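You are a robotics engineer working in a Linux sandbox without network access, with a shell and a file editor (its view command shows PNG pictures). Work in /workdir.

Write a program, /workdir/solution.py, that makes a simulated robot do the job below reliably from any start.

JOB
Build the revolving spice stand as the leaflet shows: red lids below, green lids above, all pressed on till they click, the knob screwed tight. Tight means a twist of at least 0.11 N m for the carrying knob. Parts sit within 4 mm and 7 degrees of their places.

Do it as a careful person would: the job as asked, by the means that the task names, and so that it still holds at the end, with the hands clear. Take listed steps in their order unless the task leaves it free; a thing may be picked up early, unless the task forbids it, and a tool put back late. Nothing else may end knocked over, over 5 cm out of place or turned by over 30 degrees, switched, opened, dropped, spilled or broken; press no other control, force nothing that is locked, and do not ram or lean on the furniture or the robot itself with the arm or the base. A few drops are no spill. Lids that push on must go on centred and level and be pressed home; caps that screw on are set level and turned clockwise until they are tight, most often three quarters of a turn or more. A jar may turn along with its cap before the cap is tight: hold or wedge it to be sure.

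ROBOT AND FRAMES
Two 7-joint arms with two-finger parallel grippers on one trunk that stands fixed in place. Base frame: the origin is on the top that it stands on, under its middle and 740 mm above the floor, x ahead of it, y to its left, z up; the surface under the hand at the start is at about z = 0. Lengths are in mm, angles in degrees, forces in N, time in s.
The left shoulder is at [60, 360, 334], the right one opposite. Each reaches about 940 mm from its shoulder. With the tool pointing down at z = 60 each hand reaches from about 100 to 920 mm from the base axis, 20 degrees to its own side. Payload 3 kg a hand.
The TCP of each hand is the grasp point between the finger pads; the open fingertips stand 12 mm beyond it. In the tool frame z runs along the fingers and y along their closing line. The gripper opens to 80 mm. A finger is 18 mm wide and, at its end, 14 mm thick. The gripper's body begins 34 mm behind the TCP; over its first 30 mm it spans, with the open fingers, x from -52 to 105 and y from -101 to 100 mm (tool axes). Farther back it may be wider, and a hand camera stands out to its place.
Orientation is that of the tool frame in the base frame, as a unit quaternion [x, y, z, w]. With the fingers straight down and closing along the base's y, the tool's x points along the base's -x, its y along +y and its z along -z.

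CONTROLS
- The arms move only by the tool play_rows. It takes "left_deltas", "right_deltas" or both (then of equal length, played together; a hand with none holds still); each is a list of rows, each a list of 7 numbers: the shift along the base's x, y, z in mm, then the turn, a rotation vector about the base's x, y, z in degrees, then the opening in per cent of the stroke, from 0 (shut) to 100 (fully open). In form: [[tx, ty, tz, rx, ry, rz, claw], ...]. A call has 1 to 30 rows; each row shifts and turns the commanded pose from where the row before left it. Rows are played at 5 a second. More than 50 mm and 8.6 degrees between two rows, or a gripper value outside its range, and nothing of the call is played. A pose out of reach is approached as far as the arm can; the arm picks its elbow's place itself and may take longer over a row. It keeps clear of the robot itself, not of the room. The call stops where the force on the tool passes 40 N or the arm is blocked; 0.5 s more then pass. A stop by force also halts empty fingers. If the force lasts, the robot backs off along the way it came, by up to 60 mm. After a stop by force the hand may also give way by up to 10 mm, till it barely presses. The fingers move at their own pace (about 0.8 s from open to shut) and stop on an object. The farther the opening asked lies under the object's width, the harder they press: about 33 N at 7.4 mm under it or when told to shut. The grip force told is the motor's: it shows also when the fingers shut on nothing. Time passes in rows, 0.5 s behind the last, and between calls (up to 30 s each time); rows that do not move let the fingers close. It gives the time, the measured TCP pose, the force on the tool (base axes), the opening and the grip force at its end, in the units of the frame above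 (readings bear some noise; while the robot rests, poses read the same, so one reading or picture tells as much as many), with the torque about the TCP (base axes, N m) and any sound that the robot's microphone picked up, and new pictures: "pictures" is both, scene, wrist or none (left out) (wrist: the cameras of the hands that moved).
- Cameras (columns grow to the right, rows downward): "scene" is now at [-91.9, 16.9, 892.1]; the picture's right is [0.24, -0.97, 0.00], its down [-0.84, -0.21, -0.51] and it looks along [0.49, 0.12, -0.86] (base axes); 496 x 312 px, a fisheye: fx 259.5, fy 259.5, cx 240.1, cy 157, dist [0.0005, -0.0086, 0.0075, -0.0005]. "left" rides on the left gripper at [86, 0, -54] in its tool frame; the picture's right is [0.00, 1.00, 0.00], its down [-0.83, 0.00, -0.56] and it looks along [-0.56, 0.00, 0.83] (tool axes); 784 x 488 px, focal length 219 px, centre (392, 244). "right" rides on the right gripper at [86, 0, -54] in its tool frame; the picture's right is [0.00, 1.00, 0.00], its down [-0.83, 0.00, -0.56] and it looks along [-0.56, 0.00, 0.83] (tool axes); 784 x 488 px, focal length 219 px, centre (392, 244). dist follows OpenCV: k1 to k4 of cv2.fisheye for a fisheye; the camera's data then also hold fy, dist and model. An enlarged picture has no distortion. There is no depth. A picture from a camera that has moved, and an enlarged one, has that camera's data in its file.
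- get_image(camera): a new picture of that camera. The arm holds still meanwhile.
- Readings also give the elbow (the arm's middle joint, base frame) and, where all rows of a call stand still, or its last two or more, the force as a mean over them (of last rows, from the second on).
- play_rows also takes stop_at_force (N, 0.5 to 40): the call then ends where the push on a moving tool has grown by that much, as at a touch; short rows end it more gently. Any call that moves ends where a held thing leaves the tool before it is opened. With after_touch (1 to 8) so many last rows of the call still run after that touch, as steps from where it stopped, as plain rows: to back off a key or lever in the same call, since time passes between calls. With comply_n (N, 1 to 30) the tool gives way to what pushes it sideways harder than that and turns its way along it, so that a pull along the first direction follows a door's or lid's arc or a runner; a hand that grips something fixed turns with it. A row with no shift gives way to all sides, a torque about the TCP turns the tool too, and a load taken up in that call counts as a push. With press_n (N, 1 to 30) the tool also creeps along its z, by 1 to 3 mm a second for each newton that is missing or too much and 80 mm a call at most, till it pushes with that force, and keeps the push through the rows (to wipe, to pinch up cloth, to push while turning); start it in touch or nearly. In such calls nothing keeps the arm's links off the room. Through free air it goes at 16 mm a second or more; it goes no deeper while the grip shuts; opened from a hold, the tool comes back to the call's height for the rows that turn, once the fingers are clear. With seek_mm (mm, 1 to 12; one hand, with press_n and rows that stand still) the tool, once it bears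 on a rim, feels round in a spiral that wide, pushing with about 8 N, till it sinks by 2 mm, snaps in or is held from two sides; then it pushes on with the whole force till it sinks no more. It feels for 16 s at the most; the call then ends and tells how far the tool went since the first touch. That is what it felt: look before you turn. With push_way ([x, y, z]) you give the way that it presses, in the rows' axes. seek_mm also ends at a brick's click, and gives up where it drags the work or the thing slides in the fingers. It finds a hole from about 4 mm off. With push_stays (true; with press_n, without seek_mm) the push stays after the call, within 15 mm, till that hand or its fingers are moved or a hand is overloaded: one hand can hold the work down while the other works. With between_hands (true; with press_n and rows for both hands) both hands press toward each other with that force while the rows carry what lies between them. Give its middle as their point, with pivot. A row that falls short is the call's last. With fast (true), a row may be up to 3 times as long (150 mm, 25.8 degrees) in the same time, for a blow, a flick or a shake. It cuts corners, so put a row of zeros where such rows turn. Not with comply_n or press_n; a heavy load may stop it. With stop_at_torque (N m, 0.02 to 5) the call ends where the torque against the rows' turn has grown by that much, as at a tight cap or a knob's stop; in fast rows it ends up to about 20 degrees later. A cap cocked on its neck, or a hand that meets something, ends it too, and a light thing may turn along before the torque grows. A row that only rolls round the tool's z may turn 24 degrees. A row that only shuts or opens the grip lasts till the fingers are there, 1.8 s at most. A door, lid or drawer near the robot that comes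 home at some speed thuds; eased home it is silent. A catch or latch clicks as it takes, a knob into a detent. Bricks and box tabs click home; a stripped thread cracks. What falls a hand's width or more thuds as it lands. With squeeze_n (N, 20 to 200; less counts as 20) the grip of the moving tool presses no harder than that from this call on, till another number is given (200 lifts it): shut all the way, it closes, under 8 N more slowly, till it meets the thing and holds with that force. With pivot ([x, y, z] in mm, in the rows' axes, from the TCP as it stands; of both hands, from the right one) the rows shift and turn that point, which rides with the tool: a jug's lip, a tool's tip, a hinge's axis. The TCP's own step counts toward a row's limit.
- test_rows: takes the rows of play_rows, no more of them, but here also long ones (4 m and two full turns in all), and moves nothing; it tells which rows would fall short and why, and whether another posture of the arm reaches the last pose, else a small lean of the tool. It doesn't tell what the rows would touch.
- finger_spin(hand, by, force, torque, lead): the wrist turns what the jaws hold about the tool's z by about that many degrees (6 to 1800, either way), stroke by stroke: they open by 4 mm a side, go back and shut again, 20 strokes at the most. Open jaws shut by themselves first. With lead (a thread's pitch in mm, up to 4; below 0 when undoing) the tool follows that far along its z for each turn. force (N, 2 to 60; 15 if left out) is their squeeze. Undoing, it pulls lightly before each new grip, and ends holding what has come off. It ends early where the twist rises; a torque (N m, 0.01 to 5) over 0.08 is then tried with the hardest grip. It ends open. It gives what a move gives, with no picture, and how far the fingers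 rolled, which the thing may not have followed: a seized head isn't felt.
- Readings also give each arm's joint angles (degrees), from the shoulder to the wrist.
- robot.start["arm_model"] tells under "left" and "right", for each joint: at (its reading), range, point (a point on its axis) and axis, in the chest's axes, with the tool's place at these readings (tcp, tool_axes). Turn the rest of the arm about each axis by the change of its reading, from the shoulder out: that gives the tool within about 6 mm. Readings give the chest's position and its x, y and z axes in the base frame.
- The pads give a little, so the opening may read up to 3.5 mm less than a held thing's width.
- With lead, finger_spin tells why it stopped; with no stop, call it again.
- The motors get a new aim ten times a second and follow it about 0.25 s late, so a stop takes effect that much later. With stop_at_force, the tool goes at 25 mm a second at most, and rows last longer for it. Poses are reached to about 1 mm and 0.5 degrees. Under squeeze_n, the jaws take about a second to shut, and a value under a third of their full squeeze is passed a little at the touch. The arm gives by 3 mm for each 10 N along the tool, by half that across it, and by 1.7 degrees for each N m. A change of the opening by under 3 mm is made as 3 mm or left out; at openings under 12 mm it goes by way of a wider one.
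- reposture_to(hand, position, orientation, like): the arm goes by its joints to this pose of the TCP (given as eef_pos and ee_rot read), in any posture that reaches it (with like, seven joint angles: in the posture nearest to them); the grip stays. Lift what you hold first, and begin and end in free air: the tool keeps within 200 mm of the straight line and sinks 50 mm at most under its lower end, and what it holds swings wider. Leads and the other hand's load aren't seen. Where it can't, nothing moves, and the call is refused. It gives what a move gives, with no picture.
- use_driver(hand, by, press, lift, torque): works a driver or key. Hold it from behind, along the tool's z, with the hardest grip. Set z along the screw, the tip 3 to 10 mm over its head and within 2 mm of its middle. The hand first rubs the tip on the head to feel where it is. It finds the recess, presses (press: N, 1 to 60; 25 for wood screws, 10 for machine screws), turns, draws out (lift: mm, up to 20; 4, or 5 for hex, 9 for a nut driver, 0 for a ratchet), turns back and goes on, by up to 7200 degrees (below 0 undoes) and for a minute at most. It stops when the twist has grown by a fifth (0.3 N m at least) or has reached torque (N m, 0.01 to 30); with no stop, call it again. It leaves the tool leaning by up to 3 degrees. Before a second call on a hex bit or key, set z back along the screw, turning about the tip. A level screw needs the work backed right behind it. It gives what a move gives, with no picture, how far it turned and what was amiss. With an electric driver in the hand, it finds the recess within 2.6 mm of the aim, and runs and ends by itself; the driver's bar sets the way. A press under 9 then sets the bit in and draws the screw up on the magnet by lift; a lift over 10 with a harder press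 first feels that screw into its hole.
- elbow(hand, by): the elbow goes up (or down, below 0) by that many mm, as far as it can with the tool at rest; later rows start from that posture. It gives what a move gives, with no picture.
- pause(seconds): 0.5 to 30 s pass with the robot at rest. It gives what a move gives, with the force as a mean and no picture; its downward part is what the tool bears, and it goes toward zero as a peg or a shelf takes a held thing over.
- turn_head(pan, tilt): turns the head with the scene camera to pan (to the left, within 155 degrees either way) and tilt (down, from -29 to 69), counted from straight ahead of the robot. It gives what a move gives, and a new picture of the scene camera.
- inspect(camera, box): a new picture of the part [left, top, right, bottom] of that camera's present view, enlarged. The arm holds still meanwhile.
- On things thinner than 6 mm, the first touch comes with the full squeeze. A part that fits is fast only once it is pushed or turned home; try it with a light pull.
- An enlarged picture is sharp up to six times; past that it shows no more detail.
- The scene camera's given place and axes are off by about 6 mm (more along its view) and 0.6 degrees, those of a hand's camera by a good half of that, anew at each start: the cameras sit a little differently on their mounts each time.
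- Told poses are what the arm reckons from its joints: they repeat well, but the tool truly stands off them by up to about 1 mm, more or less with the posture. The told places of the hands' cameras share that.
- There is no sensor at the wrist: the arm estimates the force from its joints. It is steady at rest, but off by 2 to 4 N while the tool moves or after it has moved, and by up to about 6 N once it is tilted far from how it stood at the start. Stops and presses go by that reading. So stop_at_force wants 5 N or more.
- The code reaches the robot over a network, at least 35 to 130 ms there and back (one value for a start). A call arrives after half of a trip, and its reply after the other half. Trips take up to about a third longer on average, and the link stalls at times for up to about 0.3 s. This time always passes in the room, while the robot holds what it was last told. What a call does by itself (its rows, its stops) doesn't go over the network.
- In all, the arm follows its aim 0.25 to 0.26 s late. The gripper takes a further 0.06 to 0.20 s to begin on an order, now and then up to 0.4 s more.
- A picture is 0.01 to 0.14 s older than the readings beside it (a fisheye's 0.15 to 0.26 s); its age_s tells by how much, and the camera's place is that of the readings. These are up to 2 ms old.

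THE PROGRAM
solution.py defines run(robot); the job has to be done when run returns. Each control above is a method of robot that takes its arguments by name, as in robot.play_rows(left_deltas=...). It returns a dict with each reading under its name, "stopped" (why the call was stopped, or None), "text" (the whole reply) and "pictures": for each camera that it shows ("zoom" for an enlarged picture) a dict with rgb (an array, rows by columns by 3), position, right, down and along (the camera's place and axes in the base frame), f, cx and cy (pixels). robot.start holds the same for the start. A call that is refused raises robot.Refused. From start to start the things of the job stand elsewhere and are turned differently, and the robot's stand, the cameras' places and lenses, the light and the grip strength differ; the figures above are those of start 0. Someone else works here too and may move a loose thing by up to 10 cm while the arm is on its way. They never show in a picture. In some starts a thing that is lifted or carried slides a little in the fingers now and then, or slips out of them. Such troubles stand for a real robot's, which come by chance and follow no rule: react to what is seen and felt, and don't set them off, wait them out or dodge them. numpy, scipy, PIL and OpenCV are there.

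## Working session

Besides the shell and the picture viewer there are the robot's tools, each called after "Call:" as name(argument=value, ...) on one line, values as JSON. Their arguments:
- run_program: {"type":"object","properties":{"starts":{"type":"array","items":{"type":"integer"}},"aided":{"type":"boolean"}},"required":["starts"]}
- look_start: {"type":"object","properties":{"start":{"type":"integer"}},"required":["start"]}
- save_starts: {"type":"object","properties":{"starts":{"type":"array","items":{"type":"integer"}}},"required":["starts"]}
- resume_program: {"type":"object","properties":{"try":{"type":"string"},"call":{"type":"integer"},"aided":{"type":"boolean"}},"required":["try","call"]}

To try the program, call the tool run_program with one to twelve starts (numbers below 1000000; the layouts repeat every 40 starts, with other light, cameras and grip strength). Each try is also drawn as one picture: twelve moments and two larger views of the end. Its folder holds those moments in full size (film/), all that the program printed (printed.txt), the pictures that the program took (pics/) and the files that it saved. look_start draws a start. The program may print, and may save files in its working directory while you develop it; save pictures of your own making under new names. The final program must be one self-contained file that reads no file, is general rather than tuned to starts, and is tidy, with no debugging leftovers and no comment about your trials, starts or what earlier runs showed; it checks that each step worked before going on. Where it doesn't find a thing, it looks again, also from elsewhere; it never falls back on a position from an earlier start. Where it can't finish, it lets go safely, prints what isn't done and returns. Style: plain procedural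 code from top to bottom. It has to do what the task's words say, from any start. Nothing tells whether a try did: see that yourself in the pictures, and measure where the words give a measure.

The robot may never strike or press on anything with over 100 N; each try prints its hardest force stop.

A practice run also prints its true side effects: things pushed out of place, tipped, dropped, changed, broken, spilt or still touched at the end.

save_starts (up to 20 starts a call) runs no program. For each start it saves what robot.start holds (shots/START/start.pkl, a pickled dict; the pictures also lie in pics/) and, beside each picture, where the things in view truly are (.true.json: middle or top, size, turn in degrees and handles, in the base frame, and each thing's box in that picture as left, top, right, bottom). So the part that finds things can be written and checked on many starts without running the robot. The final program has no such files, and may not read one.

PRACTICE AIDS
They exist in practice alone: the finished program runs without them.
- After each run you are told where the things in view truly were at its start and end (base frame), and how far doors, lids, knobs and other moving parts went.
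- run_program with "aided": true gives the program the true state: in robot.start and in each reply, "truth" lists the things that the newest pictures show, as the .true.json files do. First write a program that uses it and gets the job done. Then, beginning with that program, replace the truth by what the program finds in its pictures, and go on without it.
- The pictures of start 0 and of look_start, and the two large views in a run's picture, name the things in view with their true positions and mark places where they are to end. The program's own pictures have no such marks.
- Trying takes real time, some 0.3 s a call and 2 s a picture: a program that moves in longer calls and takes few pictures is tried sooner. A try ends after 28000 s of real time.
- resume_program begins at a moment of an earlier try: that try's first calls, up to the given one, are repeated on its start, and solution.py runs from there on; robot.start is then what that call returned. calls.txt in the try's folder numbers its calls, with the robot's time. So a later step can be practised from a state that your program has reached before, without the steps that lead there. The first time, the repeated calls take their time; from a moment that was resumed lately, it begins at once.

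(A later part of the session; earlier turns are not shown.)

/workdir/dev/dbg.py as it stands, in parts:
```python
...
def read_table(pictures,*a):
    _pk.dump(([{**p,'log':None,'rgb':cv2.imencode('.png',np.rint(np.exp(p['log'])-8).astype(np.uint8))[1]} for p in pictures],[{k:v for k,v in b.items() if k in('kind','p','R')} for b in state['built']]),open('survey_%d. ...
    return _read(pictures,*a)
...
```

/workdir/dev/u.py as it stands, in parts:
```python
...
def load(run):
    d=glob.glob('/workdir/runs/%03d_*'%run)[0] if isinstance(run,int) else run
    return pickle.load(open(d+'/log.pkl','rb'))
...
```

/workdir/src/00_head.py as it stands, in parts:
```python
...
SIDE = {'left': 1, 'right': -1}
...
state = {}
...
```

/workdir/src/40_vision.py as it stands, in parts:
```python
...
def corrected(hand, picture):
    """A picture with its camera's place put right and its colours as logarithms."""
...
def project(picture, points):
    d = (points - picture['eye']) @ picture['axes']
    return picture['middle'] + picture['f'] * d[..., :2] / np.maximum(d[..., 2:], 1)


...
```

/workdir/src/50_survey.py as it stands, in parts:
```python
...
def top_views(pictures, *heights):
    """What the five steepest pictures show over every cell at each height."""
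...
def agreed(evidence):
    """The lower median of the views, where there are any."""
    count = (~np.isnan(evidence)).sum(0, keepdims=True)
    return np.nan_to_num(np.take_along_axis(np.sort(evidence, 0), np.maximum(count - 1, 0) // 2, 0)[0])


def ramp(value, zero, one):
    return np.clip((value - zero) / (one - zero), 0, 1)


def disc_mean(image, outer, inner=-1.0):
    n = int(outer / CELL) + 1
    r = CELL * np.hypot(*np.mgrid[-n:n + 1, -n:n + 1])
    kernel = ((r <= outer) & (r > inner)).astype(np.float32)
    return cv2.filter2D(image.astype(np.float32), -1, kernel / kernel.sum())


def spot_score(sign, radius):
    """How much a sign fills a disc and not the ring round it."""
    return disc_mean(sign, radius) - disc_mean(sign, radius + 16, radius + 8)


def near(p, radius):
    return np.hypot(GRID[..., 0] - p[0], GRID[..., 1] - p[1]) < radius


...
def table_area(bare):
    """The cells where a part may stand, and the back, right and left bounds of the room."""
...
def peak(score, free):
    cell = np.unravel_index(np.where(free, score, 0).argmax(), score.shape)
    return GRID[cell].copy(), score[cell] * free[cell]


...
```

Call:
run_program(starts=[30,31,32,33,34])

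```text
start 30: the program ran to its end; ended at 1127 s after 750 calls; force stops 0; side effects: none; picture: runs/064_start30/film.png
truly, at the start (base frame, mm): spice stand foot middle [372.0, 76.0, 81.0], turned -91.0 degrees; jar carousel middle [478.0, 262.0, 15.0], turned -87.0 degrees; spice jar middle [335.0, 421.0, 34.0], turned -126.0 degrees; spice jar middle [412.0, 540.0, 34.0], turned 36.0 degrees; spice jar middle [253.0, 320.0, 34.0], turned -158.0 degrees; spice jar middle [411.0, 415.0, 34.0], turned -4.0 degrees; jar carousel middle [551.0, -69.0, 15.0], turned -5.0 degrees; spice jar middle [482.0, -389.0, 34.0], turned 71.0 degrees; spice jar middle [224.0, -19.0, 34.0], turned 71.0 degrees; spice jar middle [475.0, -305.0, 34.0], turned -98.0 degrees; spice jar middle [403.0, -95.0, 34.0], turned 146.0 degrees; spacer tube middle [237.0, 66.0, 35.0], turned 171.0 degrees; jar lid middle [521.0, 99.0, 9.0], turned -140.0 degrees; jar lid middle [122.0, -210.0, 9.0], turned 168.0 degrees; jar lid middle [692.0, -238.0, 9.0], turned -111.0 degrees; jar lid middle [344.0, -212.0, 9.0], turned -171.0 degrees
truly, at the end (base frame, mm): spice stand foot middle [372.0, 76.0, 81.0], turned -91.0 degrees; jar carousel middle [373.0, 76.0, 135.0], turned -75.0 degrees; spice jar middle [344.0, 30.0, 158.0], turned -157.0 degrees; spice jar middle [419.0, 50.0, 158.0], turned 5.0 degrees; spice jar middle [346.0, 31.0, 58.0], turned 82.0 degrees; spice jar middle [326.0, 103.0, 158.0], turned -5.0 degrees; jar carousel middle [372.0, 76.0, 35.0], turned -75.0 degrees; spice jar middle [325.0, 103.0, 58.0], turned -155.0 degrees; spice jar middle [400.0, 122.0, 158.0], turned 85.0 degrees; spice jar middle [419.0, 50.0, 58.0], turned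 -51.0 degrees; spice jar middle [399.0, 123.0, 58.0], turned 160.0 degrees; spacer tube middle [372.0, 75.0, 85.0], turned -115.0 degrees; jar lid middle [399.0, 123.0, 91.0], turned 162.0 degrees; jar lid middle [346.0, 31.0, 91.0], turned -14.0 degrees; jar lid middle [325.0, 103.0, 91.0], turned 86.0 degrees; jar lid middle [419.0, 50.0, 91.0], turned -168.0 degrees
The stand is built and its knob is tight.

start 31: the program ran to its end; ended at 2101 s after 1839 calls; force stops 0; side effects: none; picture: runs/064_start31/film.png
truly, at the start (base frame, mm): spice stand foot middle [411.0, 17.0, 81.0], turned -164.0 degrees; jar carousel middle [417.0, 239.0, 15.0], turned -90.0 degrees; spice jar middle [247.0, 140.0, 34.0], turned -1.0 degrees; spice jar middle [169.0, 202.0, 34.0], turned 44.0 degrees; spice jar middle [271.0, 389.0, 34.0], turned 80.0 degrees; jar carousel middle [499.0, -199.0, 15.0], turned 175.0 degrees; spice jar middle [357.0, -209.0, 34.0], turned 17.0 degrees; spice jar middle [276.0, -424.0, 34.0], turned -81.0 degrees; spice jar middle [314.0, -333.0, 34.0], turned 135.0 degrees; spice jar middle [412.0, -523.0, 34.0], turned 173.0 degrees; spacer tube middle [91.0, -28.0, 35.0], turned 30.0 degrees; jar lid middle [420.0, 409.0, 9.0], turned 9.0 degrees; jar lid middle [272.0, 18.0, 9.0], turned -80.0 degrees; jar lid middle [81.0, 172.0, 9.0], turned 43.0 degrees; jar lid middle [84.0, -128.0, 9.0], turned 121.0 degrees; jar lid middle [225.0, -207.0, 9.0], turned 151.0 degrees
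truly, at the end (base frame, mm): spice stand foot middle [411.0, 17.0, 81.0], turned -164.0 degrees; jar carousel middle [417.0, 239.0, 15.0], turned -90.0 degrees; spice jar middle [416.0, 70.0, 58.0], turned -8.0 degrees; spice jar middle [222.0, -19.0, 34.0], turned 29.0 degrees; spice jar middle [463.0, 11.0, 58.0], turned 101.0 degrees; spice jar middle [186.0, 499.0, 34.0], turned 0.0 degrees; jar carousel middle [410.0, 17.0, 35.0], turned -141.0 degrees; spice jar middle [404.0, -36.0, 58.0], turned 51.0 degrees; spice jar middle [276.0, -424.0, 34.0], turned -81.0 degrees; spice jar middle [357.0, 23.0, 58.0], turned 96.0 degrees; spice jar middle [412.0, -523.0, 34.0], turned 173.0 degrees; spacer tube middle [91.0, -28.0, 35.0], turned 30.0 degrees; jar lid middle [357.0, 23.0, 91.0], turned -115.0 degrees; jar lid middle [416.0, 70.0, 91.0], turned -12.0 degrees; jar lid middle [463.0, 11.0, 91.0], turned -11.0 degrees; jar lid middle [404.0, -36.0, 91.0], turned 53.0 degrees
Looking again: the jar is not where it was.
Looking again: the right hand lost its load.
Looking again: no spacer is to be seen.
Looking again: no spacer is to be seen.
Looking again: no spacer is to be seen.
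Looking again: no spacer is to be seen.
Looking again: no spacer is to be seen.
Looking again: no spacer is to be seen.
Looking again: no spacer is to be seen.
Looking again: no spacer is to be seen.
Not done: spacer, carousel, jar, jar, jar, jar, green lid, green lid, green lid, green lid, knob.

start 32: the program ran to its end; ended at 2094 s after 1397 calls; force stops 1, the hardest at 40 N; side effects: none; picture: runs/064_start32/film.png
truly, at the start (base frame, mm): spice stand foot middle [330.0, -296.0, 81.0], turned -93.0 degrees; jar carousel middle [437.0, -103.0, 15.0], turned -92.0 degrees; spice jar middle [410.0, 31.0, 34.0], turned -15.0 degrees; spice jar middle [276.0, 250.0, 34.0], turned 33.0 degrees; spice jar middle [200.0, 188.0, 34.0], turned 9.0 degrees; spice jar middle [486.0, 47.0, 34.0], turned 26.0 degrees; jar carousel middle [571.0, -449.0, 15.0], turned 124.0 degrees; spice jar middle [316.0, -727.0, 34.0], turned 22.0 degrees; spice jar middle [406.0, -760.0, 34.0], turned 27.0 degrees; spice jar middle [607.0, -609.0, 34.0], turned -18.0 degrees; spice jar middle [292.0, -653.0, 34.0], turned -79.0 degrees; spacer tube middle [174.0, 93.0, 35.0], turned 54.0 degrees; jar lid middle [116.0, -62.0, 9.0], turned -88.0 degrees; jar lid middle [319.0, -449.0, 9.0], turned -43.0 degrees; jar lid middle [315.0, 129.0, 9.0], turned -119.0 degrees; jar lid middle [485.0, -645.0, 9.0], turned 105.0 degrees
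truly, at the end (base frame, mm): jar carousel middle [362.0, -127.0, 135.0], turned -141.0 degrees; spice jar middle [354.0, -181.0, 58.0], turned 5.0 degrees; spice jar middle [368.0, -75.0, 58.0], turned -156.0 degrees; spice jar middle [357.0, -180.0, 158.0], turned -42.0 degrees; spice jar middle [308.0, -120.0, 58.0], turned -107.0 degrees; jar carousel middle [361.0, -128.0, 35.0], turned -52.0 degrees; spice jar middle [416.0, -133.0, 158.0], turned -15.0 degrees; spice jar middle [309.0, -121.0, 158.0], turned -71.0 degrees; spice jar middle [414.0, -134.0, 58.0], turned -55.0 degrees; spice jar middle [368.0, -74.0, 158.0], turned 64.0 degrees; jar lid middle [368.0, -75.0, 91.0], turned -21.0 degrees; jar lid middle [414.0, -134.0, 91.0], turned 23.0 degrees; jar lid middle [354.0, -181.0, 91.0], turned -145.0 degrees; jar lid middle [416.0, -133.0, 191.0], turned -123.0 degrees; jar lid middle [368.0, -74.0, 191.0], turned -171.0 degrees; jar lid middle [309.0, -121.0, 191.0], turned 95.0 degrees
Looking again: the stand had to be drawn out.
Looking again: the right hand lost its load.
Looking again: the right hand lost its load.
Looking again: the jar does not go into its cup.
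Looking again: the right hand lost its load.
Looking again: the right hand stopped short: stopped in row 1 (right hand): the force on the tool passed its limit at 40 N (the readings are from after the stop); the commanded pose is now the measured one.
The stand is built and its knob is tight.

start 33: the program ran to its end; ended at 1443 s after 1022 calls; force stops 1, the hardest at 40 N; side effects: none; picture: runs/064_start33/film.png
truly, at the start (base frame, mm): spice stand foot middle [385.0, 23.0, 81.0], turned 2.0 degrees; jar carousel middle [486.0, 357.0, 15.0], turned -91.0 degrees; spice jar middle [334.0, 614.0, 34.0], turned 0.0 degrees; spice jar middle [344.0, 369.0, 34.0], turned -142.0 degrees; spice jar middle [419.0, 529.0, 34.0], turned 172.0 degrees; jar carousel middle [638.0, 25.0, 15.0], turned 63.0 degrees; spice jar middle [591.0, -325.0, 34.0], turned -159.0 degrees; spice jar middle [477.0, -161.0, 34.0], turned 15.0 degrees; spice jar middle [152.0, -58.0, 34.0], turned 140.0 degrees; spice jar middle [343.0, -352.0, 34.0], turned -177.0 degrees; spacer tube middle [167.0, 170.0, 35.0], turned -126.0 degrees; jar lid middle [432.0, 171.0, 9.0], turned 99.0 degrees; jar lid middle [173.0, 115.0, 9.0], turned 90.0 degrees; jar lid middle [336.0, 498.0, 9.0], turned -54.0 degrees; jar lid middle [587.0, -225.0, 9.0], turned -148.0 degrees; jar lid middle [438.0, -282.0, 9.0], turned -148.0 degrees
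truly, at the end (base frame, mm): spice stand foot middle [385.0, 23.0, 81.0], turned 1.0 degrees; jar carousel middle [385.0, 22.0, 135.0], turned -162.0 degrees; spice jar middle [337.0, 47.0, 158.0], turned 86.0 degrees; spice jar middle [361.0, -25.0, 158.0], turned 85.0 degrees; spice jar middle [410.0, 69.0, 158.0], turned -42.0 degrees; jar carousel middle [385.0, 23.0, 35.0], turned 17.0 degrees; spice jar middle [338.0, 49.0, 58.0], turned 22.0 degrees; spice jar middle [433.0, -1.0, 58.0], turned 46.0 degrees; spice jar middle [433.0, -2.0, 158.0], turned 7.0 degrees; spice jar middle [360.0, -24.0, 58.0], turned -175.0 degrees; jar lid middle [360.0, -24.0, 91.0], turned 159.0 degrees; jar lid middle [410.0, 69.0, 191.0], turned -129.0 degrees; jar lid middle [361.0, -25.0, 191.0], turned -92.0 degrees; jar lid middle [337.0, 47.0, 191.0], turned -66.0 degrees; jar lid middle [433.0, -2.0, 191.0], turned -44.0 degrees; carrying knob middle [385.0, 23.0, 189.0], turned 65.0 degrees
Looking again: the red lid has moved.
Looking again: the fingers met something at the red lid.
Looking again: the right hand stopped short: stopped in row 1 (right hand): the force on the tool passed its limit at 40 N (the readings are from after the stop); the commanded pose is now the measured one.
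Looking again: the left hand lost its load.
The stand is built and its knob is tight.

start 34: the program ran to its end; ended at 1006 s after 750 calls; force stops 0; side effects: none; picture: runs/064_start34/film.png
truly, at the start (base frame, mm): spice stand foot middle [507.0, -33.0, 81.0], turned 113.0 degrees; jar carousel middle [478.0, 176.0, 15.0], turned -86.0 degrees; spice jar middle [279.0, 141.0, 34.0], turned -81.0 degrees; spice jar middle [404.0, 482.0, 34.0], turned 0.0 degrees; spice jar middle [451.0, 391.0, 34.0], turned 163.0 degrees; spice jar middle [336.0, 230.0, 34.0], turned 98.0 degrees; jar carousel middle [485.0, -220.0, 15.0], turned -90.0 degrees; spice jar middle [142.0, -174.0, 34.0], turned 72.0 degrees; spice jar middle [439.0, -457.0, 34.0], turned -63.0 degrees; spice jar middle [663.0, -327.0, 34.0], turned 83.0 degrees; spice jar middle [298.0, -272.0, 34.0], turned 52.0 degrees; spacer tube middle [218.0, 32.0, 35.0], turned -12.0 degrees; jar lid middle [375.0, -46.0, 9.0], turned -176.0 degrees; jar lid middle [347.0, 81.0, 9.0], turned -104.0 degrees; jar lid middle [170.0, 254.0, 9.0], turned -5.0 degrees; jar lid middle [216.0, -334.0, 9.0], turned 99.0 degrees
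truly, at the end (base frame, mm): spice stand foot middle [507.0, -34.0, 81.0], turned 113.0 degrees; jar carousel middle [507.0, -34.0, 135.0], turned -55.0 degrees; spice jar middle [454.0, -23.0, 58.0], turned -167.0 degrees; spice jar middle [453.0, -25.0, 158.0], turned -130.0 degrees; spice jar middle [560.0, -44.0, 158.0], turned 168.0 degrees; spice jar middle [519.0, 18.0, 58.0], turned 100.0 degrees; jar carousel middle [507.0, -34.0, 35.0], turned -147.0 degrees; spice jar middle [497.0, -87.0, 158.0], turned -28.0 degrees; spice jar middle [516.0, 19.0, 158.0], turned 1.0 degrees; spice jar middle [496.0, -86.0, 58.0], turned 99.0 degrees; spacer tube middle [507.0, -34.0, 85.0], turned 6.0 degrees; jar lid middle [560.0, -45.0, 91.0], turned -144.0 degrees; jar lid middle [496.0, -86.0, 91.0], turned -85.0 degrees; jar lid middle [454.0, -23.0, 91.0], turned 147.0 degrees; jar lid middle [519.0, 18.0, 91.0], turned 130.0 degrees; jar lid middle [560.0, -44.0, 191.0], turned 29.0 degrees
The stand is built and its knob is tight.
```

View /workdir/runs/064_start31/film.png

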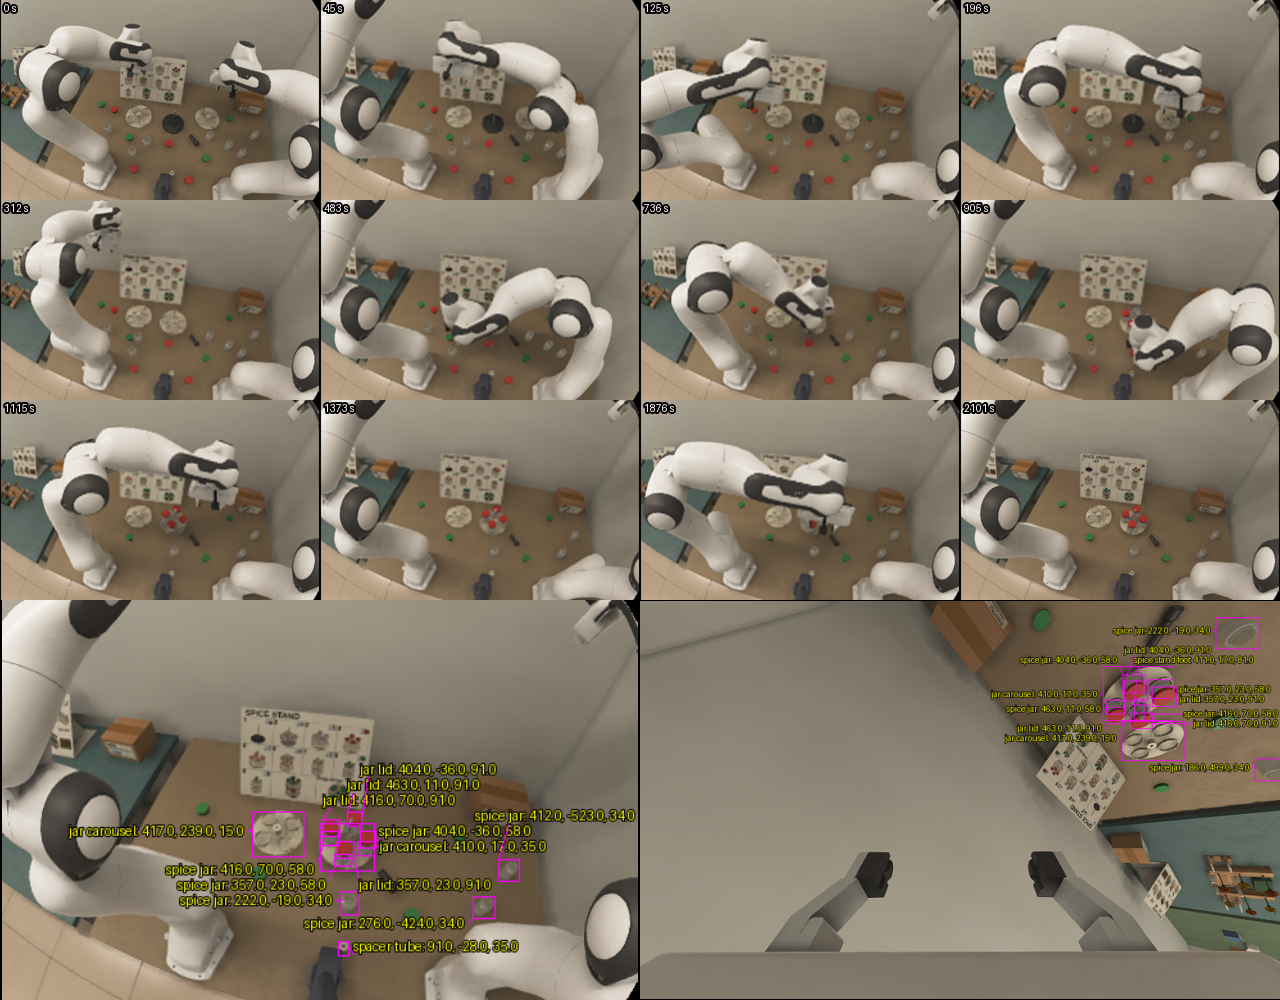

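```bash
cd /workdir && cat src/40_vision.py; ls runs/064_start31 runs/064_start31/pics | head -30
```

```text
# ------------------------------------------------------------------ seeing

MOUNT = np.array([86.0, 0.0, -54.0])
MOUNT_AXES = np.array([[0, -0.827, -0.562], [1, 0, 0], [0, -0.562, 0.827]])
ON_TABLE = (30, 30, 0.3, 0.02, 0.02, 30)
IN_HAND = (4, 0.7, 5, 1, 4, 3)
ON_STAND = (30, 30, 1, 0.5, 0.5, 30)
UNBOUND = (30, 30, 10, 2, 2, 30)
ANYHOW = (3, 3, 2, 5, 5, 5)


def corrected(hand, picture):
    """A picture with its camera's place put right and its colours as logarithms."""
    axes = np.stack([picture[k] for k in ('right', 'down', 'along')], 1)
    fix = state['camera fix'][hand]
    return {'eye': picture['position'] + axes @ fix[:3], 'axes': axes @ turned(fix[3:]),
            'f': picture['f'], 'middle': np.array([picture['cx'], picture['cy']]) - 0.5,
            'log': np.log(picture['rgb'].astype(np.float32) + 8)}


def project(picture, points):
    d = (points - picture['eye']) @ picture['axes']
    return picture['middle'] + picture['f'] * d[..., :2] / np.maximum(d[..., 2:], 1)


def sample(image, pixels):
    """Image values at the pixels; not a number outside it."""
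    pixels = pixels.astype(np.float32)
    return cv2.remap(image, pixels[..., 0], pixels[..., 1], cv2.INTER_LINEAR, borderValue=(np.nan,) * 4)


def look(hand, points, margin):
    """An enlarged picture of these points and what lies within margin of them."""
    p, R = pose(hand)
    fix = state['camera fix'][hand]
    axes = R @ MOUNT_AXES
    wide = {'eye': p + R @ MOUNT + axes @ fix[:3], 'axes': axes, 'f': state['focal'][hand],
            'middle': np.array([392.0, 244.0])}
    pixels = project(wide, (points[::3, None] + margin * 0.7 * CORNERS).reshape(-1, 3))
    low = np.clip(pixels.min(0), 0, [740, 450])
    high = np.clip(pixels.max(0), low + [40, 30], [784, 488])
    box = [int(v) for v in (*low, *high)]
    return corrected(hand, call('inspect', camera=hand, box=box)['pictures']['zoom'])


def rides_on(other, part):
    return part['kind'] == 'carousel' and other.get('cup') is not None and other['tier'] == part.get('tier')


def screens(hand, part):
    """What may hide a part from a hand's camera, as (p, R, cylinders)."""
    p, R = pose(hand)
    fingers = [(r, low, high, 0, s * (opening(hand) / 2 + y))
               for s in (1, -1) for r, low, high, y in ((12, -12, 13, 7), (16, -36, -12, 15))]
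    others = [other for other in standing() + [carried(hand)]
              if other is not None and apart(other['p'], part['p']) < 200 and not rides_on(other, part)
              and not (other['kind'] == part['kind'] and np.linalg.norm(other['p'] - part['p']) < 20)
              and not (part['kind'] == 'rod' and other['kind'] == 'foot')]
    return [(p, R, fingers)] + [(other['p'], other['R'], PIECES[other['kind']]) for other in others]


def own_screens(part):
    """The cylinders that move with a part and may hide some of it, a carousel's jars and lids included."""
    own = [(r - 1, low + 2.5, high - 2.5, x, y) for r, low, high, x, y in PIECES[part['kind']] if high > low + 5]
    for other in state['built']:
        if rides_on(other, part):
            x, y, z = (other['p'] - part['p']) @ part['R']
            own += [(r, z + low, z + high, x, y) for r, low, high, _, _ in PIECES[other['kind']]]
    return own


def hidden(eye, points, screens):
    """Which of the points lie behind a screen."""
    behind = np.zeros(len(points), bool)
    for p, R, cylinders in screens:
        ray = (points - eye) @ R
        last = 1 - 3 / np.linalg.norm(ray, axis=1)
        for radius, low, high, x, y in cylinders:
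            start = (eye - p) @ R - [x, y, 0]
            enter, leave = np.sort(np.clip(([[low], [high]] - start[2]) / (ray[:, 2] + 1e-9), 0, last), 0)
            nearest = np.clip(-(ray[:, :2] @ start[:2]) / (np.square(ray[:, :2]).sum(1) + 1e-9), enter, leave)
            behind |= (leave > enter) & (np.linalg.norm(start[:2] + nearest[:, None] * ray[:, :2], axis=1) < radius)
    return behind


def circle(radius, middle, angles, sign=1):
    """Edge points with their tangents; the brighter side lies inside for sign 1."""
    return np.hstack([radius * level(angles) + middle, sign * level(angles + 90)])


def silhouette(kind, eye):
    """Points and tangents of a part's outline for an eye in its own frame."""
    profile = np.array(PROFILE[kind], float)
    run = unit(np.diff(profile, axis=0))
    toward = bearing(eye)
    facing = profile[:-1, 0] * run[:, 1] + run[:, 0] * (eye[2] - profile[:-1, 1])
    seen = np.degrees(np.arccos(np.clip(facing / np.maximum(run[:, 1] * np.hypot(*eye[:2]), 1e-6), -1, 1)))
    spacing = np.clip(RADIUS[kind] / 20, 0.3, 2)
    found = []
    for j, (r, z) in enumerate(profile[:-1]):
        if run[j, 1] > 0.99 and 0 < seen[j] < 180:
            z_along = np.arange(z + 1, profile[j + 1, 1] - 0.5, spacing * 1.5)[:, None]
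            for s in (1, -1):
                found.append(np.hstack([r * level(toward + s * seen[j]) + UP * z_along, s * UP + 0 * z_along]))
        if j and run[j - 1, 0] * run[j, 1] > run[j - 1, 1] * run[j, 0]:
            angles = np.arange(-180, 180, np.degrees(spacing / r))
            below, above = abs(angles) < seen[j - 1], abs(angles) < seen[j]
            found.append(circle(r, z * UP, toward + angles[above & ~below]))
            found.append(circle(r, z * UP, toward + angles[below & ~above], -1))
    return found


def edges(kind, eye):
    """A part's outline and, for an eye above it or close to it, the edges on its top."""
    found = [] if kind == 'rod' else silhouette(kind, eye)
    if kind != 'jar' or eye[2] - HEIGHT[kind] > 0.5 * np.hypot(*eye[:2]) or np.linalg.norm(eye - 50 * UP) < 125:
        for radius, middle, reach, step, sign in MARKS.get(kind, ()):
            found.append(circle(radius, middle, bearing(eye) + np.arange(-reach, reach, float(step)), sign))
    return np.concatenate(found)


def outline(picture, kind, p, R):
    """A part's edge points, their pixels, and the image directions toward the darker side.

    The black knob shows no edge where more of it lies behind.
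    """
    eye = picture['eye']
    found = edges(kind, (eye - p) @ R)
    points = p + found[:, :3] @ R.T
    beyond = 2 * points - eye if kind == 'knob' else points
    in_view = ~hidden(eye, points, picture['screens']) & ~hidden(eye, beyond, [(p, R, picture['own'])])
    found, points = (found[in_view], points[in_view]) if in_view.sum() > 20 else (found, points)
    pixels = project(picture, points)
    along = unit(project(picture, points + 0.1 * found[:, 3:] @ R.T) - pixels)
    return points, pixels, np.stack([-along[:, 1], along[:, 0]], 1)


def slopes(picture, kind, blur):
    """How steeply the part's tint changes across and down the picture, as the height of a step."""
    tint = cv2.GaussianBlur(picture['log'] @ np.float32(TINT[kind]), (0, 0), blur)
    return np.dstack(np.gradient(tint)[::-1]) * np.float32(2.5 * blur)


def step_at(slope, kind, pixels, normals):
    fall = -np.nan_to_num((sample(slope, pixels) * normals).sum(-1))
    return abs(fall) if kind == 'rod' else fall


def swung(part, angles, axis=UP, pivot=None):
    """The part, turned by each of the angles about an axis."""
    pivot = part['p'] if pivot is None else pivot
    return [{'p': pivot + T @ (part['p'] - pivot), 'R': T @ part['R']} for T in (turned(a * axis) for a in angles)]


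def lifted(part, heights):
    return [{'p': part['p'] + height * UP, 'R': part['R']} for height in heights]


def fit(picture, part, freedom, search, guesses=None, frame=np.eye(3)):
    """Fits a part's edges to a picture. Gives the part as seen, with the share of edges that match.

    It is first sought within search of each guess at its pose, then fitted finely;
    freedom tells how readily it is shifted and turned along the axes of frame.
    """
    kind = part['kind']
    scale = picture['f'] / np.linalg.norm(part['p'] + part['R'][:, 2] * HEIGHT[kind] * 0.8 - picture['eye'])
    pitch = np.clip(search / 10, 0.2, max(1.0, search / 30))
    slope = slopes(picture, kind, max(1.0, 0.6 * pitch * scale))
    line = np.arange(-search, search + 0.01, pitch)
    across = np.argsort(freedom[:3], kind='stable')[1:]
    shifts = np.stack(np.meshgrid(line, line), -1).reshape(-1, 2) @ frame[:, across].T
    best = -np.inf
    for guess in guesses or [part]:
        points, _, normals = outline(picture, kind, guess['p'], guess['R'])
        some = slice(None, None, len(points) // 150 + 1)
        steps = step_at(slope, kind, project(picture, points[some] + shifts[:, None]), normals[some])
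        score = np.tanh(steps / 0.12).mean(1)
        if score.max() > best:
            best, p, R = score.max(), guess['p'] + shifts[score.argmax()], guess['R']

    slope = slopes(picture, kind, max(1.0, 0.2 * scale))
    p0, R0 = p, R
    for reach in (0.4, 0.3, 0.3) if kind == 'rod' else (2.0, 1.5, 1.0, 0.7, 0.7):
        points, pixels, normals = outline(picture, kind, p, R)
        offsets = np.linspace(-1, 1, 25) * max(reach * scale, 2.0)
        steps = step_at(slope, kind, pixels[:, None] + normals[:, None] * offsets[:, None], normals[:, None])
        peak = (steps * np.exp(-np.linspace(-1, 1, 25) ** 2))[:, 1:-1].argmax(1) + 1
        before, top, after = (steps[np.arange(len(peak)), peak + i] for i in (-1, 0, 1))
        between_samples = np.clip(0.5 * (after - before) / np.maximum(2 * top - before - after, 1e-6), -1, 1)
        miss = (offsets[peak] + between_samples * (offsets[1] - offsets[0])) / scale
        strength = np.clip(top / 0.06 - 0.3, 0, 1) * (top >= np.maximum(before, after) * 0.98)
        pull = np.stack([((project(picture, points + 0.1 * e) - pixels) * normals).sum(1) for e in np.eye(3)], 1)
        pull /= 0.1 * scale
        J = np.hstack([pull @ frame, np.radians(np.cross(points - p, pull) @ frame)])
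        done = np.concatenate([(p - p0) @ frame, turn_of(R @ R0.T) @ frame])
        prior, move = np.diag(1 / np.square(freedom)), np.zeros(6)
        for _ in range(4):
            weight = strength / (1 + ((miss - J @ move) / (0.25 * reach)) ** 2) * 2000 / len(miss)
            move = np.linalg.solve(J.T @ (J * weight[:, None]) + prior, J.T @ (weight * miss) - prior @ done)
        p, R = p + frame @ move[:3], turned(frame @ move[3:]) @ R
    inside = ~np.isnan(sample(slope, pixels[None])[0, :, 0])
    matched = strength * (abs(miss - J @ move) < max(0.55 * reach, 0.8 / scale))
    return {**part, 'p': p, 'R': R, 'match': matched.sum() / max(inside.sum(), 0.6 * len(miss))}


def right_way(picture, part):
    """The part as it is, or a lid end for end if the end in view shows it to be so."""
    eye = (picture['eye'] - middle_of(part)) @ part['R']
    if not part['kind'].endswith('lid') or abs(eye[2]) < 0.4 * np.linalg.norm(eye):
        return part
    end = middle_of(part) + np.sign(eye[2]) * part['R'][:, 2] * HEIGHT[part['kind']] / 2
    far_side = level(bearing(eye) + np.arange(120, 241, 10.0)) @ part['R'].T
    light = sample(picture['log'].max(2), project(picture, end + np.arange(14, 20.6, 0.5)[:, None, None] * far_side))
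    hollow = np.median(np.nan_to_num(light[3:] - light[:-3]).max(0)) > 0.2
    if hollow == (eye[2] < 0):
        return part
    return {**part, 'p': 2 * middle_of(part) - part['p'], 'R': part['R'] @ about(0, 180)}


def picture_of(hand, part, margin):
    pieces = [piece for piece in PIECES[part['kind']] if piece[0] > 4 or part['kind'] == 'rod']
    outside = np.concatenate([column(*piece) for piece in pieces])
    picture = look(hand, part['p'] + outside @ part['R'].T, margin)
    return {**picture, 'screens': screens(hand, part), 'own': own_screens(part)}


def inspect_part(hand, part, freedom, search, guesses=None, frame=np.eye(3)):
    return fit(picture_of(hand, part, search + 3), part, freedom, search, guesses, frame)


def viewpoints(hand, carousel):
    """For each turn of the hand, the clear poses from which it sees a carousel, as (awkwardness, p, R)."""
    cloud, turns = obstacles(), []
    inward = unit([430, 220 * SIDE[hand], 0] - carousel['p'])
    for yaw, side in ((70, 60), (0, -70), (-70, 60), (-140, -60), (-35, 0), (35, 0)):
        R = pointing(bearing(carousel['p'] - shoulder(hand)) + SIDE[hand] * yaw)
        poses = []
        for pull, height in product((0, 60, 120, 180), (170, 230, 300)):
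            p = carousel['p'] + R @ [20, side, -height] - [30, 0, 0] + pull * inward
            q = posture(hand, p, R)
            x, y, z = (carousel['p'] - p - R @ MOUNT) @ R @ MOUNT_AXES
            if q is not None and abs(x) < z and -0.65 * z < y < 0.15 * z and clearance(hand, q, cloud) > 15:
                poses.append((pull + height - 170, p, R))
        turns.append(poses[:4])
    return turns


def calibrate(hand):
    """Finds how the camera really sits on the hand, from several views of one carousel, another after a failure."""
    def awkwardness(part):
        ways = sorted(poses[0][0] if poses else 1000 for poses in viewpoints(hand, part))
        return sum(ways[:4]) + abs(apart(part['p'], shoulder(hand)) - 480)

    carousels = sorted((part for part in state['loose'] if part['kind'] == 'carousel'), key=awkwardness)
    if not carousels:
        raise Failed('no carousel is to be seen')
    carousel = carousels[(state['surveys'] - 1) // 2 % len(carousels)]
    park(OTHER[hand])
    marks = np.vstack([CUPS + CUP_RIM * UP, 30 * UP])
    views = []
    for poses in viewpoints(hand, carousel):
        for _, p, R in poses:
            if len(views) < 4 and travel(hand, p, R, margin=15):
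                picture = picture_of(hand, carousel, 17)
                guesses = [guess for one in swung(carousel, (-3, 0, 3)) for guess in lifted(one, range(-12, 13, 3))]
                seen = fit(picture, carousel, UNBOUND, 14, guesses)
                if seen['match'] > 0.4:
                    eye, axes = picture['eye'], picture['axes']
                    views.append((eye, axes, (seen['p'] + marks @ seen['R'].T - eye) @ axes))
                break

    def misses(x):
        true = [x[6], x[7], 0] + marks @ about(2, x[8]).T
        apart_from_true = [eye + (x[:3] + local @ turned(x[3:6]).T) @ axes.T - true for eye, axes, local in views]
        return np.concatenate([np.ravel(apart_from_true), x[:3] * 0.15, x[3:6] * 1.5])

    if len(views) < 3:
        raise Failed(f'the {hand} camera did not see a carousel well enough')
    result = least_squares(misses, [0, 0, 0, 0, 0, 0, *carousel['p'][:2], bearing(carousel['R'][:, 0])])
    if abs(result.fun[:-6]).max() > 2:
        raise Failed(f'the views of the {hand} camera do not agree')
    state['camera fix'][hand] = state['camera fix'][hand] + result.x[:6]
    state['calibrated'].append(hand)
runs/064_start31:
calls.txt
film
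film.png
pics
printed.txt
solution.py

runs/064_start31/pics:
000_left.json
000_left.png
000_right.json
000_right.png
000_scene.json
000_scene.png
008_left.json
008_left.png
011_left.json
011_left.png
015_left.json
015_left.png
019_left.json
019_left.png
023_left.json
023_left.png
030_right.json
030_right.png
034_right.json
034_right.png
038_right.json
```

```bash
cd /workdir && cat dev/S.py | head -40; echo ----; cat dev/sv.py | head -40; echo ----; ls runs/064_start31/pics | grep -v json | head -40 | tr '\n' ' '; cat runs/064_start31/pics/008_left.json; head -12 runs/064_start31/calls.txt | cut -c1-200
```

```text
"""offline access to src"""
import glob,pickle,sys,types
sys.path.insert(0,'/workdir/dev')
exec(''.join(open(f).read() for f in sorted(glob.glob('/workdir/src/*.py'))))
from u import sheet
from PIL import Image
np.set_printoptions(linewidth=220,suppress=True,precision=2)
def unpic(p):
    rgb=cv2.imdecode(p['rgb'],1); return {**p,'rgb':rgb,'log':np.log(rgb.astype(np.float32)+8)}
def rundir(run): return run if run.startswith('/') else '/workdir/runs/'+run
def loadfit(run,i):
    pic,part,freedom,search,turns,frame=pickle.load(open(rundir(run)+'/fit_%03d.pkl'%i,'rb'))[:6]
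    return unpic(pic),part,freedom,search,turns,frame
def overlay(pic,px,text=''):
    im=pic['rgb'].astype(float); im=np.clip(im*130/im.mean(),0,255).astype(np.uint8).copy()
    for u,v in px:
        if abs(u)<3000 and abs(v)<3000: cv2.circle(im,(int(u*16),int(v*16)),14,(255,0,255),-1,cv2.LINE_AA,4)
    im=im[::-1,::-1].copy(); cv2.putText(im,text,(5,25),0,.8,(255,255,0),2); return im
def old(p): return {'rgb':p['rgb'],'position':p['eye'],'right':p['axes'][:,0],'down':p['axes'][:,1],'along':p['axes'][:,2],'f':p['f'],'cx':p['middle'][0]+.5,'cy':p['middle'][1]+.5}
def loadstate(path):
    keep,n=pickle.load(open(glob.glob('/workdir/runs/'+path)[0],'rb')); state.clear(); state.update(keep); state['now']=keep.get('_now',{})
def set_hand(hand,q):
    p,R=forward(hand,q)[:2]; state['aim'][hand]=(p,R)
    state['now'].update({hand+'_eef_pos':p,hand+'_ee_rot':Rotation.from_matrix(R).as_quat(),hand+'_joint angles':q,hand+'_opening':45})
----
import sys,time,json; sys.path.insert(0,'/workdir/dev')
from S import *
def surveys():
    out=[]
    for s in (0,6,10,11,13,16,18):
        L=pickle.load(open('/workdir/runs/008_start%d/log.pkl'%s,'rb'))
        state['camera fix']={'x':np.zeros(6)}
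        yield s,[corrected('x',e['pic']) for e in L[:8]]
    for f in ['009_start2','028_start1','028_start5']:
        yield int(f.split('start')[1]),[unpic(p) for p in pickle.load(open('/workdir/runs/%s/survey_1.pkl'%f,'rb'))[0]]
def truth(s):
    T={}
    for f in glob.glob('/workdir/shots/%d/pics/*.true.json'%s):
        for t in json.load(open(f))['things']: T[tuple(t['centre'])]=t['name']
    return [(n,np.array(c)) for c,n in T.items()]
def topimg(a): return np.clip(a[::-1,::-1],0,255).astype(np.uint8)
----
000_left.png 000_right.png 000_scene.png 008_left.png 011_left.png 015_left.png 019_left.png 023_left.png 030_right.png 034_right.png 038_right.png 043_right.png 046_right.png 050_zoom.png 055_zoom.png 060_zoom.png 064_zoom.png 069_zoom.png 072_zoom.png 080_zoom.png 084_zoom.png 089_zoom.png 094_zoom.png 099_zoom.png 1003_zoom.png 1006_zoom.png 1009_zoom.png 1010_left.png 1014_left.png 1017_left.png 1020_left.png 1024_left.png 1028_left.png 1031_left.png 1035_left.png 1039_zoom.png 1040_zoom.png 1046_left.png 1049_left.png 104_zoom.png {"position": [281.5, 439.9, 459.3], "right": [-0.0038, 1.0, 0.0044], "down": [0.997, 0.0034, 0.0783], "along": [0.0783, 0.0047, -0.997], "f": 219.3, "cx": 392.0, "cy": 244.0, "age_s": 0.082}1 1.0 s reposture_to
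2 1.1 s test_rows
3 4.2 s play_rows
4 5.5 s reposture_to
5 5.6 s test_rows
6 7.6 s play_rows
7 7.7 s get_image
8 7.8 s test_rows
9 9.7 s play_rows
10 9.8 s get_image
11 9.9 s test_rows
12 12.3 s play_rows
```

```bash
cd /workdir/dev && cat > sv3.py <<'E'
import sys,json,os,re; sys.path.insert(0,'/workdir/dev')
from S import *
def shots_of(run,first=0,n=10):
    fs=sorted((f for f in glob.glob('/workdir/runs/%s/pics/*.png'%run) if re.search(r'_(left|right)\.png',f)),key=lambda f:int(os.path.basename(f).split('_')[0]))
    fs=[f for f in fs if int(os.path.basename(f).split('_')[0])>first][:n]
    out=[]
    for f in fs:
        d=json.load(open(f[:-3]+'json')); d={k:np.array(v) if isinstance(v,list) else v for k,v in d.items()}; d['rgb']=np.array(Image.open(f).convert('RGB'))
        out.append(('left' if 'left' in f else 'right',d))
    return out
def maps_of(run,first=0):
    state.update({'camera fix':{h:np.zeros(6) for h in SIDE},'axis':np.zeros(3)})
    shots=shots_of(run,first); pics=[corrected(*s) for s in shots]
    return shots,pics,read_table(pics)
def top(a): return np.clip(a[::-1,::-1],0,255).astype(np.uint8)
if __name__=='__main__':
    shots,pics,m=maps_of(sys.argv[1]); x,y=map(float,sys.argv[2:4])
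    free,w=table_area(m['bare'])
    for k,s in m['scores'].items(): print(k,'%.2f'%s[near((x,y),12)].max(),end='; ')
    bulky = disc_mean(disc_mean(m['bare'], 33) < 0.01, 39) > 0.001
    print('bulky',bulky[near((x,y),5)].mean(),'free',free[near((x,y),5)].mean())
    a=top(np.dstack([m['bare']*200,m['scores']['spacer']*400,bulky*150]))[170:,207:407]
    a=cv2.resize(a,None,fx=4,fy=4,interpolation=0)
    crops=[]
    for (h,s),p in zip(shots,pics):
        u,v=project(p,np.array([x,y,35.])).round().astype(int)
        im=cv2.copyMakeBorder(s['rgb'],400,400,400,400,0); c=im[max(v+360,0):v+440,max(u+360,0):u+440]
        crops.append(cv2.resize(c[::-1,::-1],(160,160)) if c.size else np.zeros((160,160,3),np.uint8))
    b=np.vstack([np.hstack(crops[:5]),np.hstack(crops[5:])])
    Image.fromarray(np.vstack([a,b])).save('/workdir/tmp/a.png')
E
python3 sv3.py 064_start31 91 -28
```

```text
foot -0.10; carousel 0.00; red lid 0.00; green lid 0.00; knob 0.00; spacer 0.20; jar 0.07; stand -0.11; anything 0.00; bulky 0.0 free 1.0
```

View /workdir/tmp/a.png

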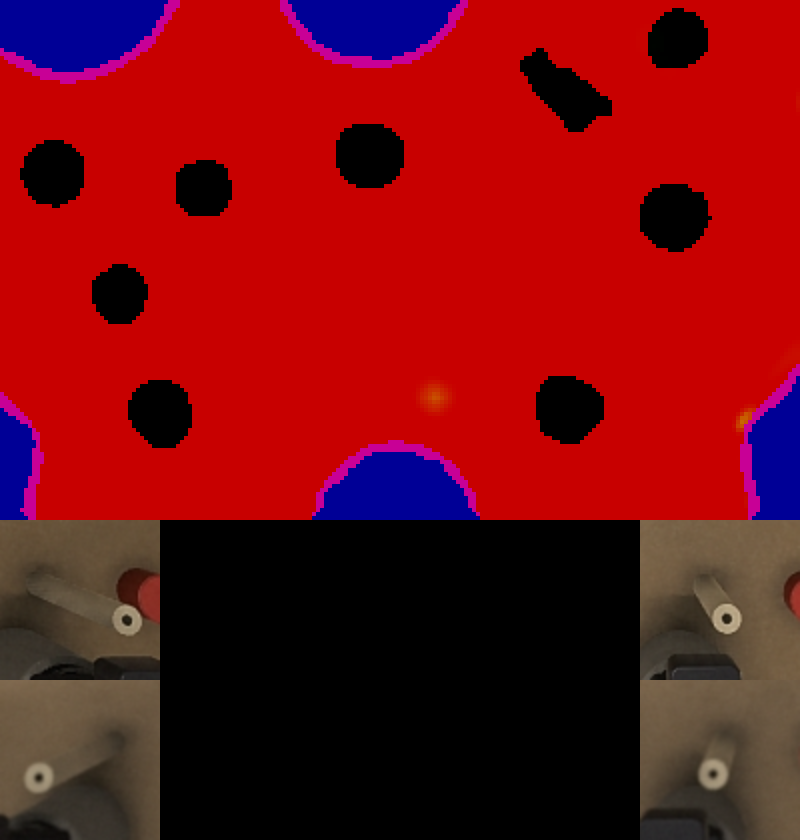

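```bash
cd /workdir/dev && cat > sv4.py <<'E'
from sv3 import *
import S
def parts(pics):
    views=top_views(pics,7,35,60,70); upright=views[:3,...,2].min(0)
    return spot_score(agreed(ramp(views[3,...,1],0.2,0.7)),11), disc_mean(agreed(upright),9)
seen=set()
for d in sorted(glob.glob('/workdir/runs/0[3-6]*_start*'),reverse=True):
    run=os.path.basename(d); n=int(run.split('start')[1])
    if n in seen or not os.path.exists(d+'/pics/008_left.png') and not os.path.exists(d+'/pics/007_left.png'): continue
    try: shots,pics,m=maps_of(run)
    except Exception as e: continue
    if len(shots)<10: continue
    seen.add(n); a,g=parts(pics); free,w=table_area(m['bare'])
    bulky = disc_mean(disc_mean(m['bare'], 33) < 0.01, 39) > 0.001
    a-=np.maximum(disc_mean(~m['bare'],38,28)-0.4,0); a[bulky]=0
    out=''
    for i in range(4):
        p,h=peak(a,free); c=near(p,2); out+=' | %4d %4d top %.2f gate %.3f'%(*p[:2],h,g[c].mean()); a=a*~near(p,24)
    print(run,out,flush=True)
    if len(seen)>=26: break
E
time python3 sv4.py
```

```text
064_start34  |   24 -258 top 0.39 gate 0.018 |    0 -258 top 0.37 gate 0.000 |   75 -246 top 0.34 gate -0.016 |  645 -576 top 0.33 gate -0.009
064_start32  |  174   96 top 0.55 gate 0.043 |  705  147 top 0.40 gate 0.222 |   81 -252 top 0.28 gate -0.019 |  600 -585 top 0.26 gate 0.096
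064_start31  |    0 -654 top 0.44 gate 0.026 |  696  459 top 0.43 gate 0.148 |  756  465 top 0.39 gate 0.076 |   39  699 top 0.36 gate -0.047
064_start30  |   66  723 top 0.42 gate -0.040 |  642 -501 top 0.40 gate -0.019 |   84 -261 top 0.36 gate 0.002 |  732  522 top 0.35 gate 0.011
063_start26  |    0 -762 top 0.53 gate -0.019 |    0 -786 top 0.49 gate -0.018 |    0 -738 top 0.49 gate -0.015 |    0 -714 top 0.47 gate -0.016
063_start23  |  405  225 top 0.49 gate 0.052 |    0 -486 top 0.36 gate -0.029 |  654 -420 top 0.35 gate -0.024 |   75 -258 top 0.33 gate -0.001
063_start22  |  339  -93 top 0.44 gate 0.083 |   81 -255 top 0.35 gate -0.015 |   66  729 top 0.34 gate -0.057 |   36 -258 top 0.30 gate 0.000
063_start21  |   75 -255 top 0.32 gate -0.002 |  612  252 top 0.31 gate 0.044 |  648 -414 top 0.31 gate -0.047 |  330  -51 top 0.29 gate 0.085
059_start24  |  564   33 top 0.59 gate 0.112 |  702  549 top 0.33 gate 0.026 |   84 -252 top 0.29 gate -0.021 |  642 -588 top 0.27 gate -0.014
real	0m18.243s
user	0m17.643s
sys	0m1.596s
```

```bash
cd /workdir/dev && ls /workdir/runs/*/survey_1.pkl | wc -l; ls /workdir/runs/*/first.pkl | wc -l; for f in /workdir/runs/*/survey_1.pkl; do d=$(dirname $f); [ -f $d/first.pkl ] && echo -n "$(basename $d) "; done; echo; ls lay; df -h /workdir | tail -1; nproc; free -g | head -2
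```

```text
40
9
059_start20 059_start22 059_start23 059_start24 059_start26 063_start21 063_start22 063_start23 063_start26 
start20.pkl
start22.pkl
start23.pkl
start24.pkl
start26.pkl
/dev/vda        252G  8.6G   73G  11% /
2
               total        used        free      shared  buff/cache   available
Mem:               3           0           3           0           0           3
```

```bash
cd /workdir/dev && ls ../shots | tr '\n' ' '; echo; ls -s /workdir/runs/*/survey_1.pkl | awk '{print $1,$2}' | sed 's#/workdir/runs/##;s#/survey_1.pkl##' | tr '\n' ';'; echo; for d in /workdir/runs/0*; do n=$(ls $d/pics 2>/dev/null | wc -l); [ $n -gt 100 ] && echo -n "$(basename $d) "; done
```

```text
0 1 10 11 12 13 14 15 16 17 18 19 2 3 4 5 6 7 8 9 
4740 009_start2;4684 028_start1;5524 028_start5;4684 029_start1;4768 029_start13;5520 029_start5;5148 030_start0;4684 030_start1;4764 030_start13;4732 030_start2;5096 030_start3;5028 030_start4;4728 033_start2;5016 033_start4;5524 033_start5;4852 033_start6;4856 034_start6;4496 034_start7;4500 035_start7;4744 035_start8;5148 036_start0;4688 036_start1;4896 036_start10;4068 036_start11;4376 036_start12;5108 036_start3;4856 036_start6;4496 036_start7;4736 036_start8;5680 036_start9;4552 059_start20;4500 059_start21;4952 059_start22;5068 059_start23;4264 059_start24;4828 059_start26;4504 063_start21;4948 063_start22;5068 063_start23;4832 063_start26;
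059_start20 059_start22 059_start23 059_start24 059_start26 063_start21 063_start22 063_start23 063_start26 064_start30 064_start31 064_start32 064_start33 064_start34 
```

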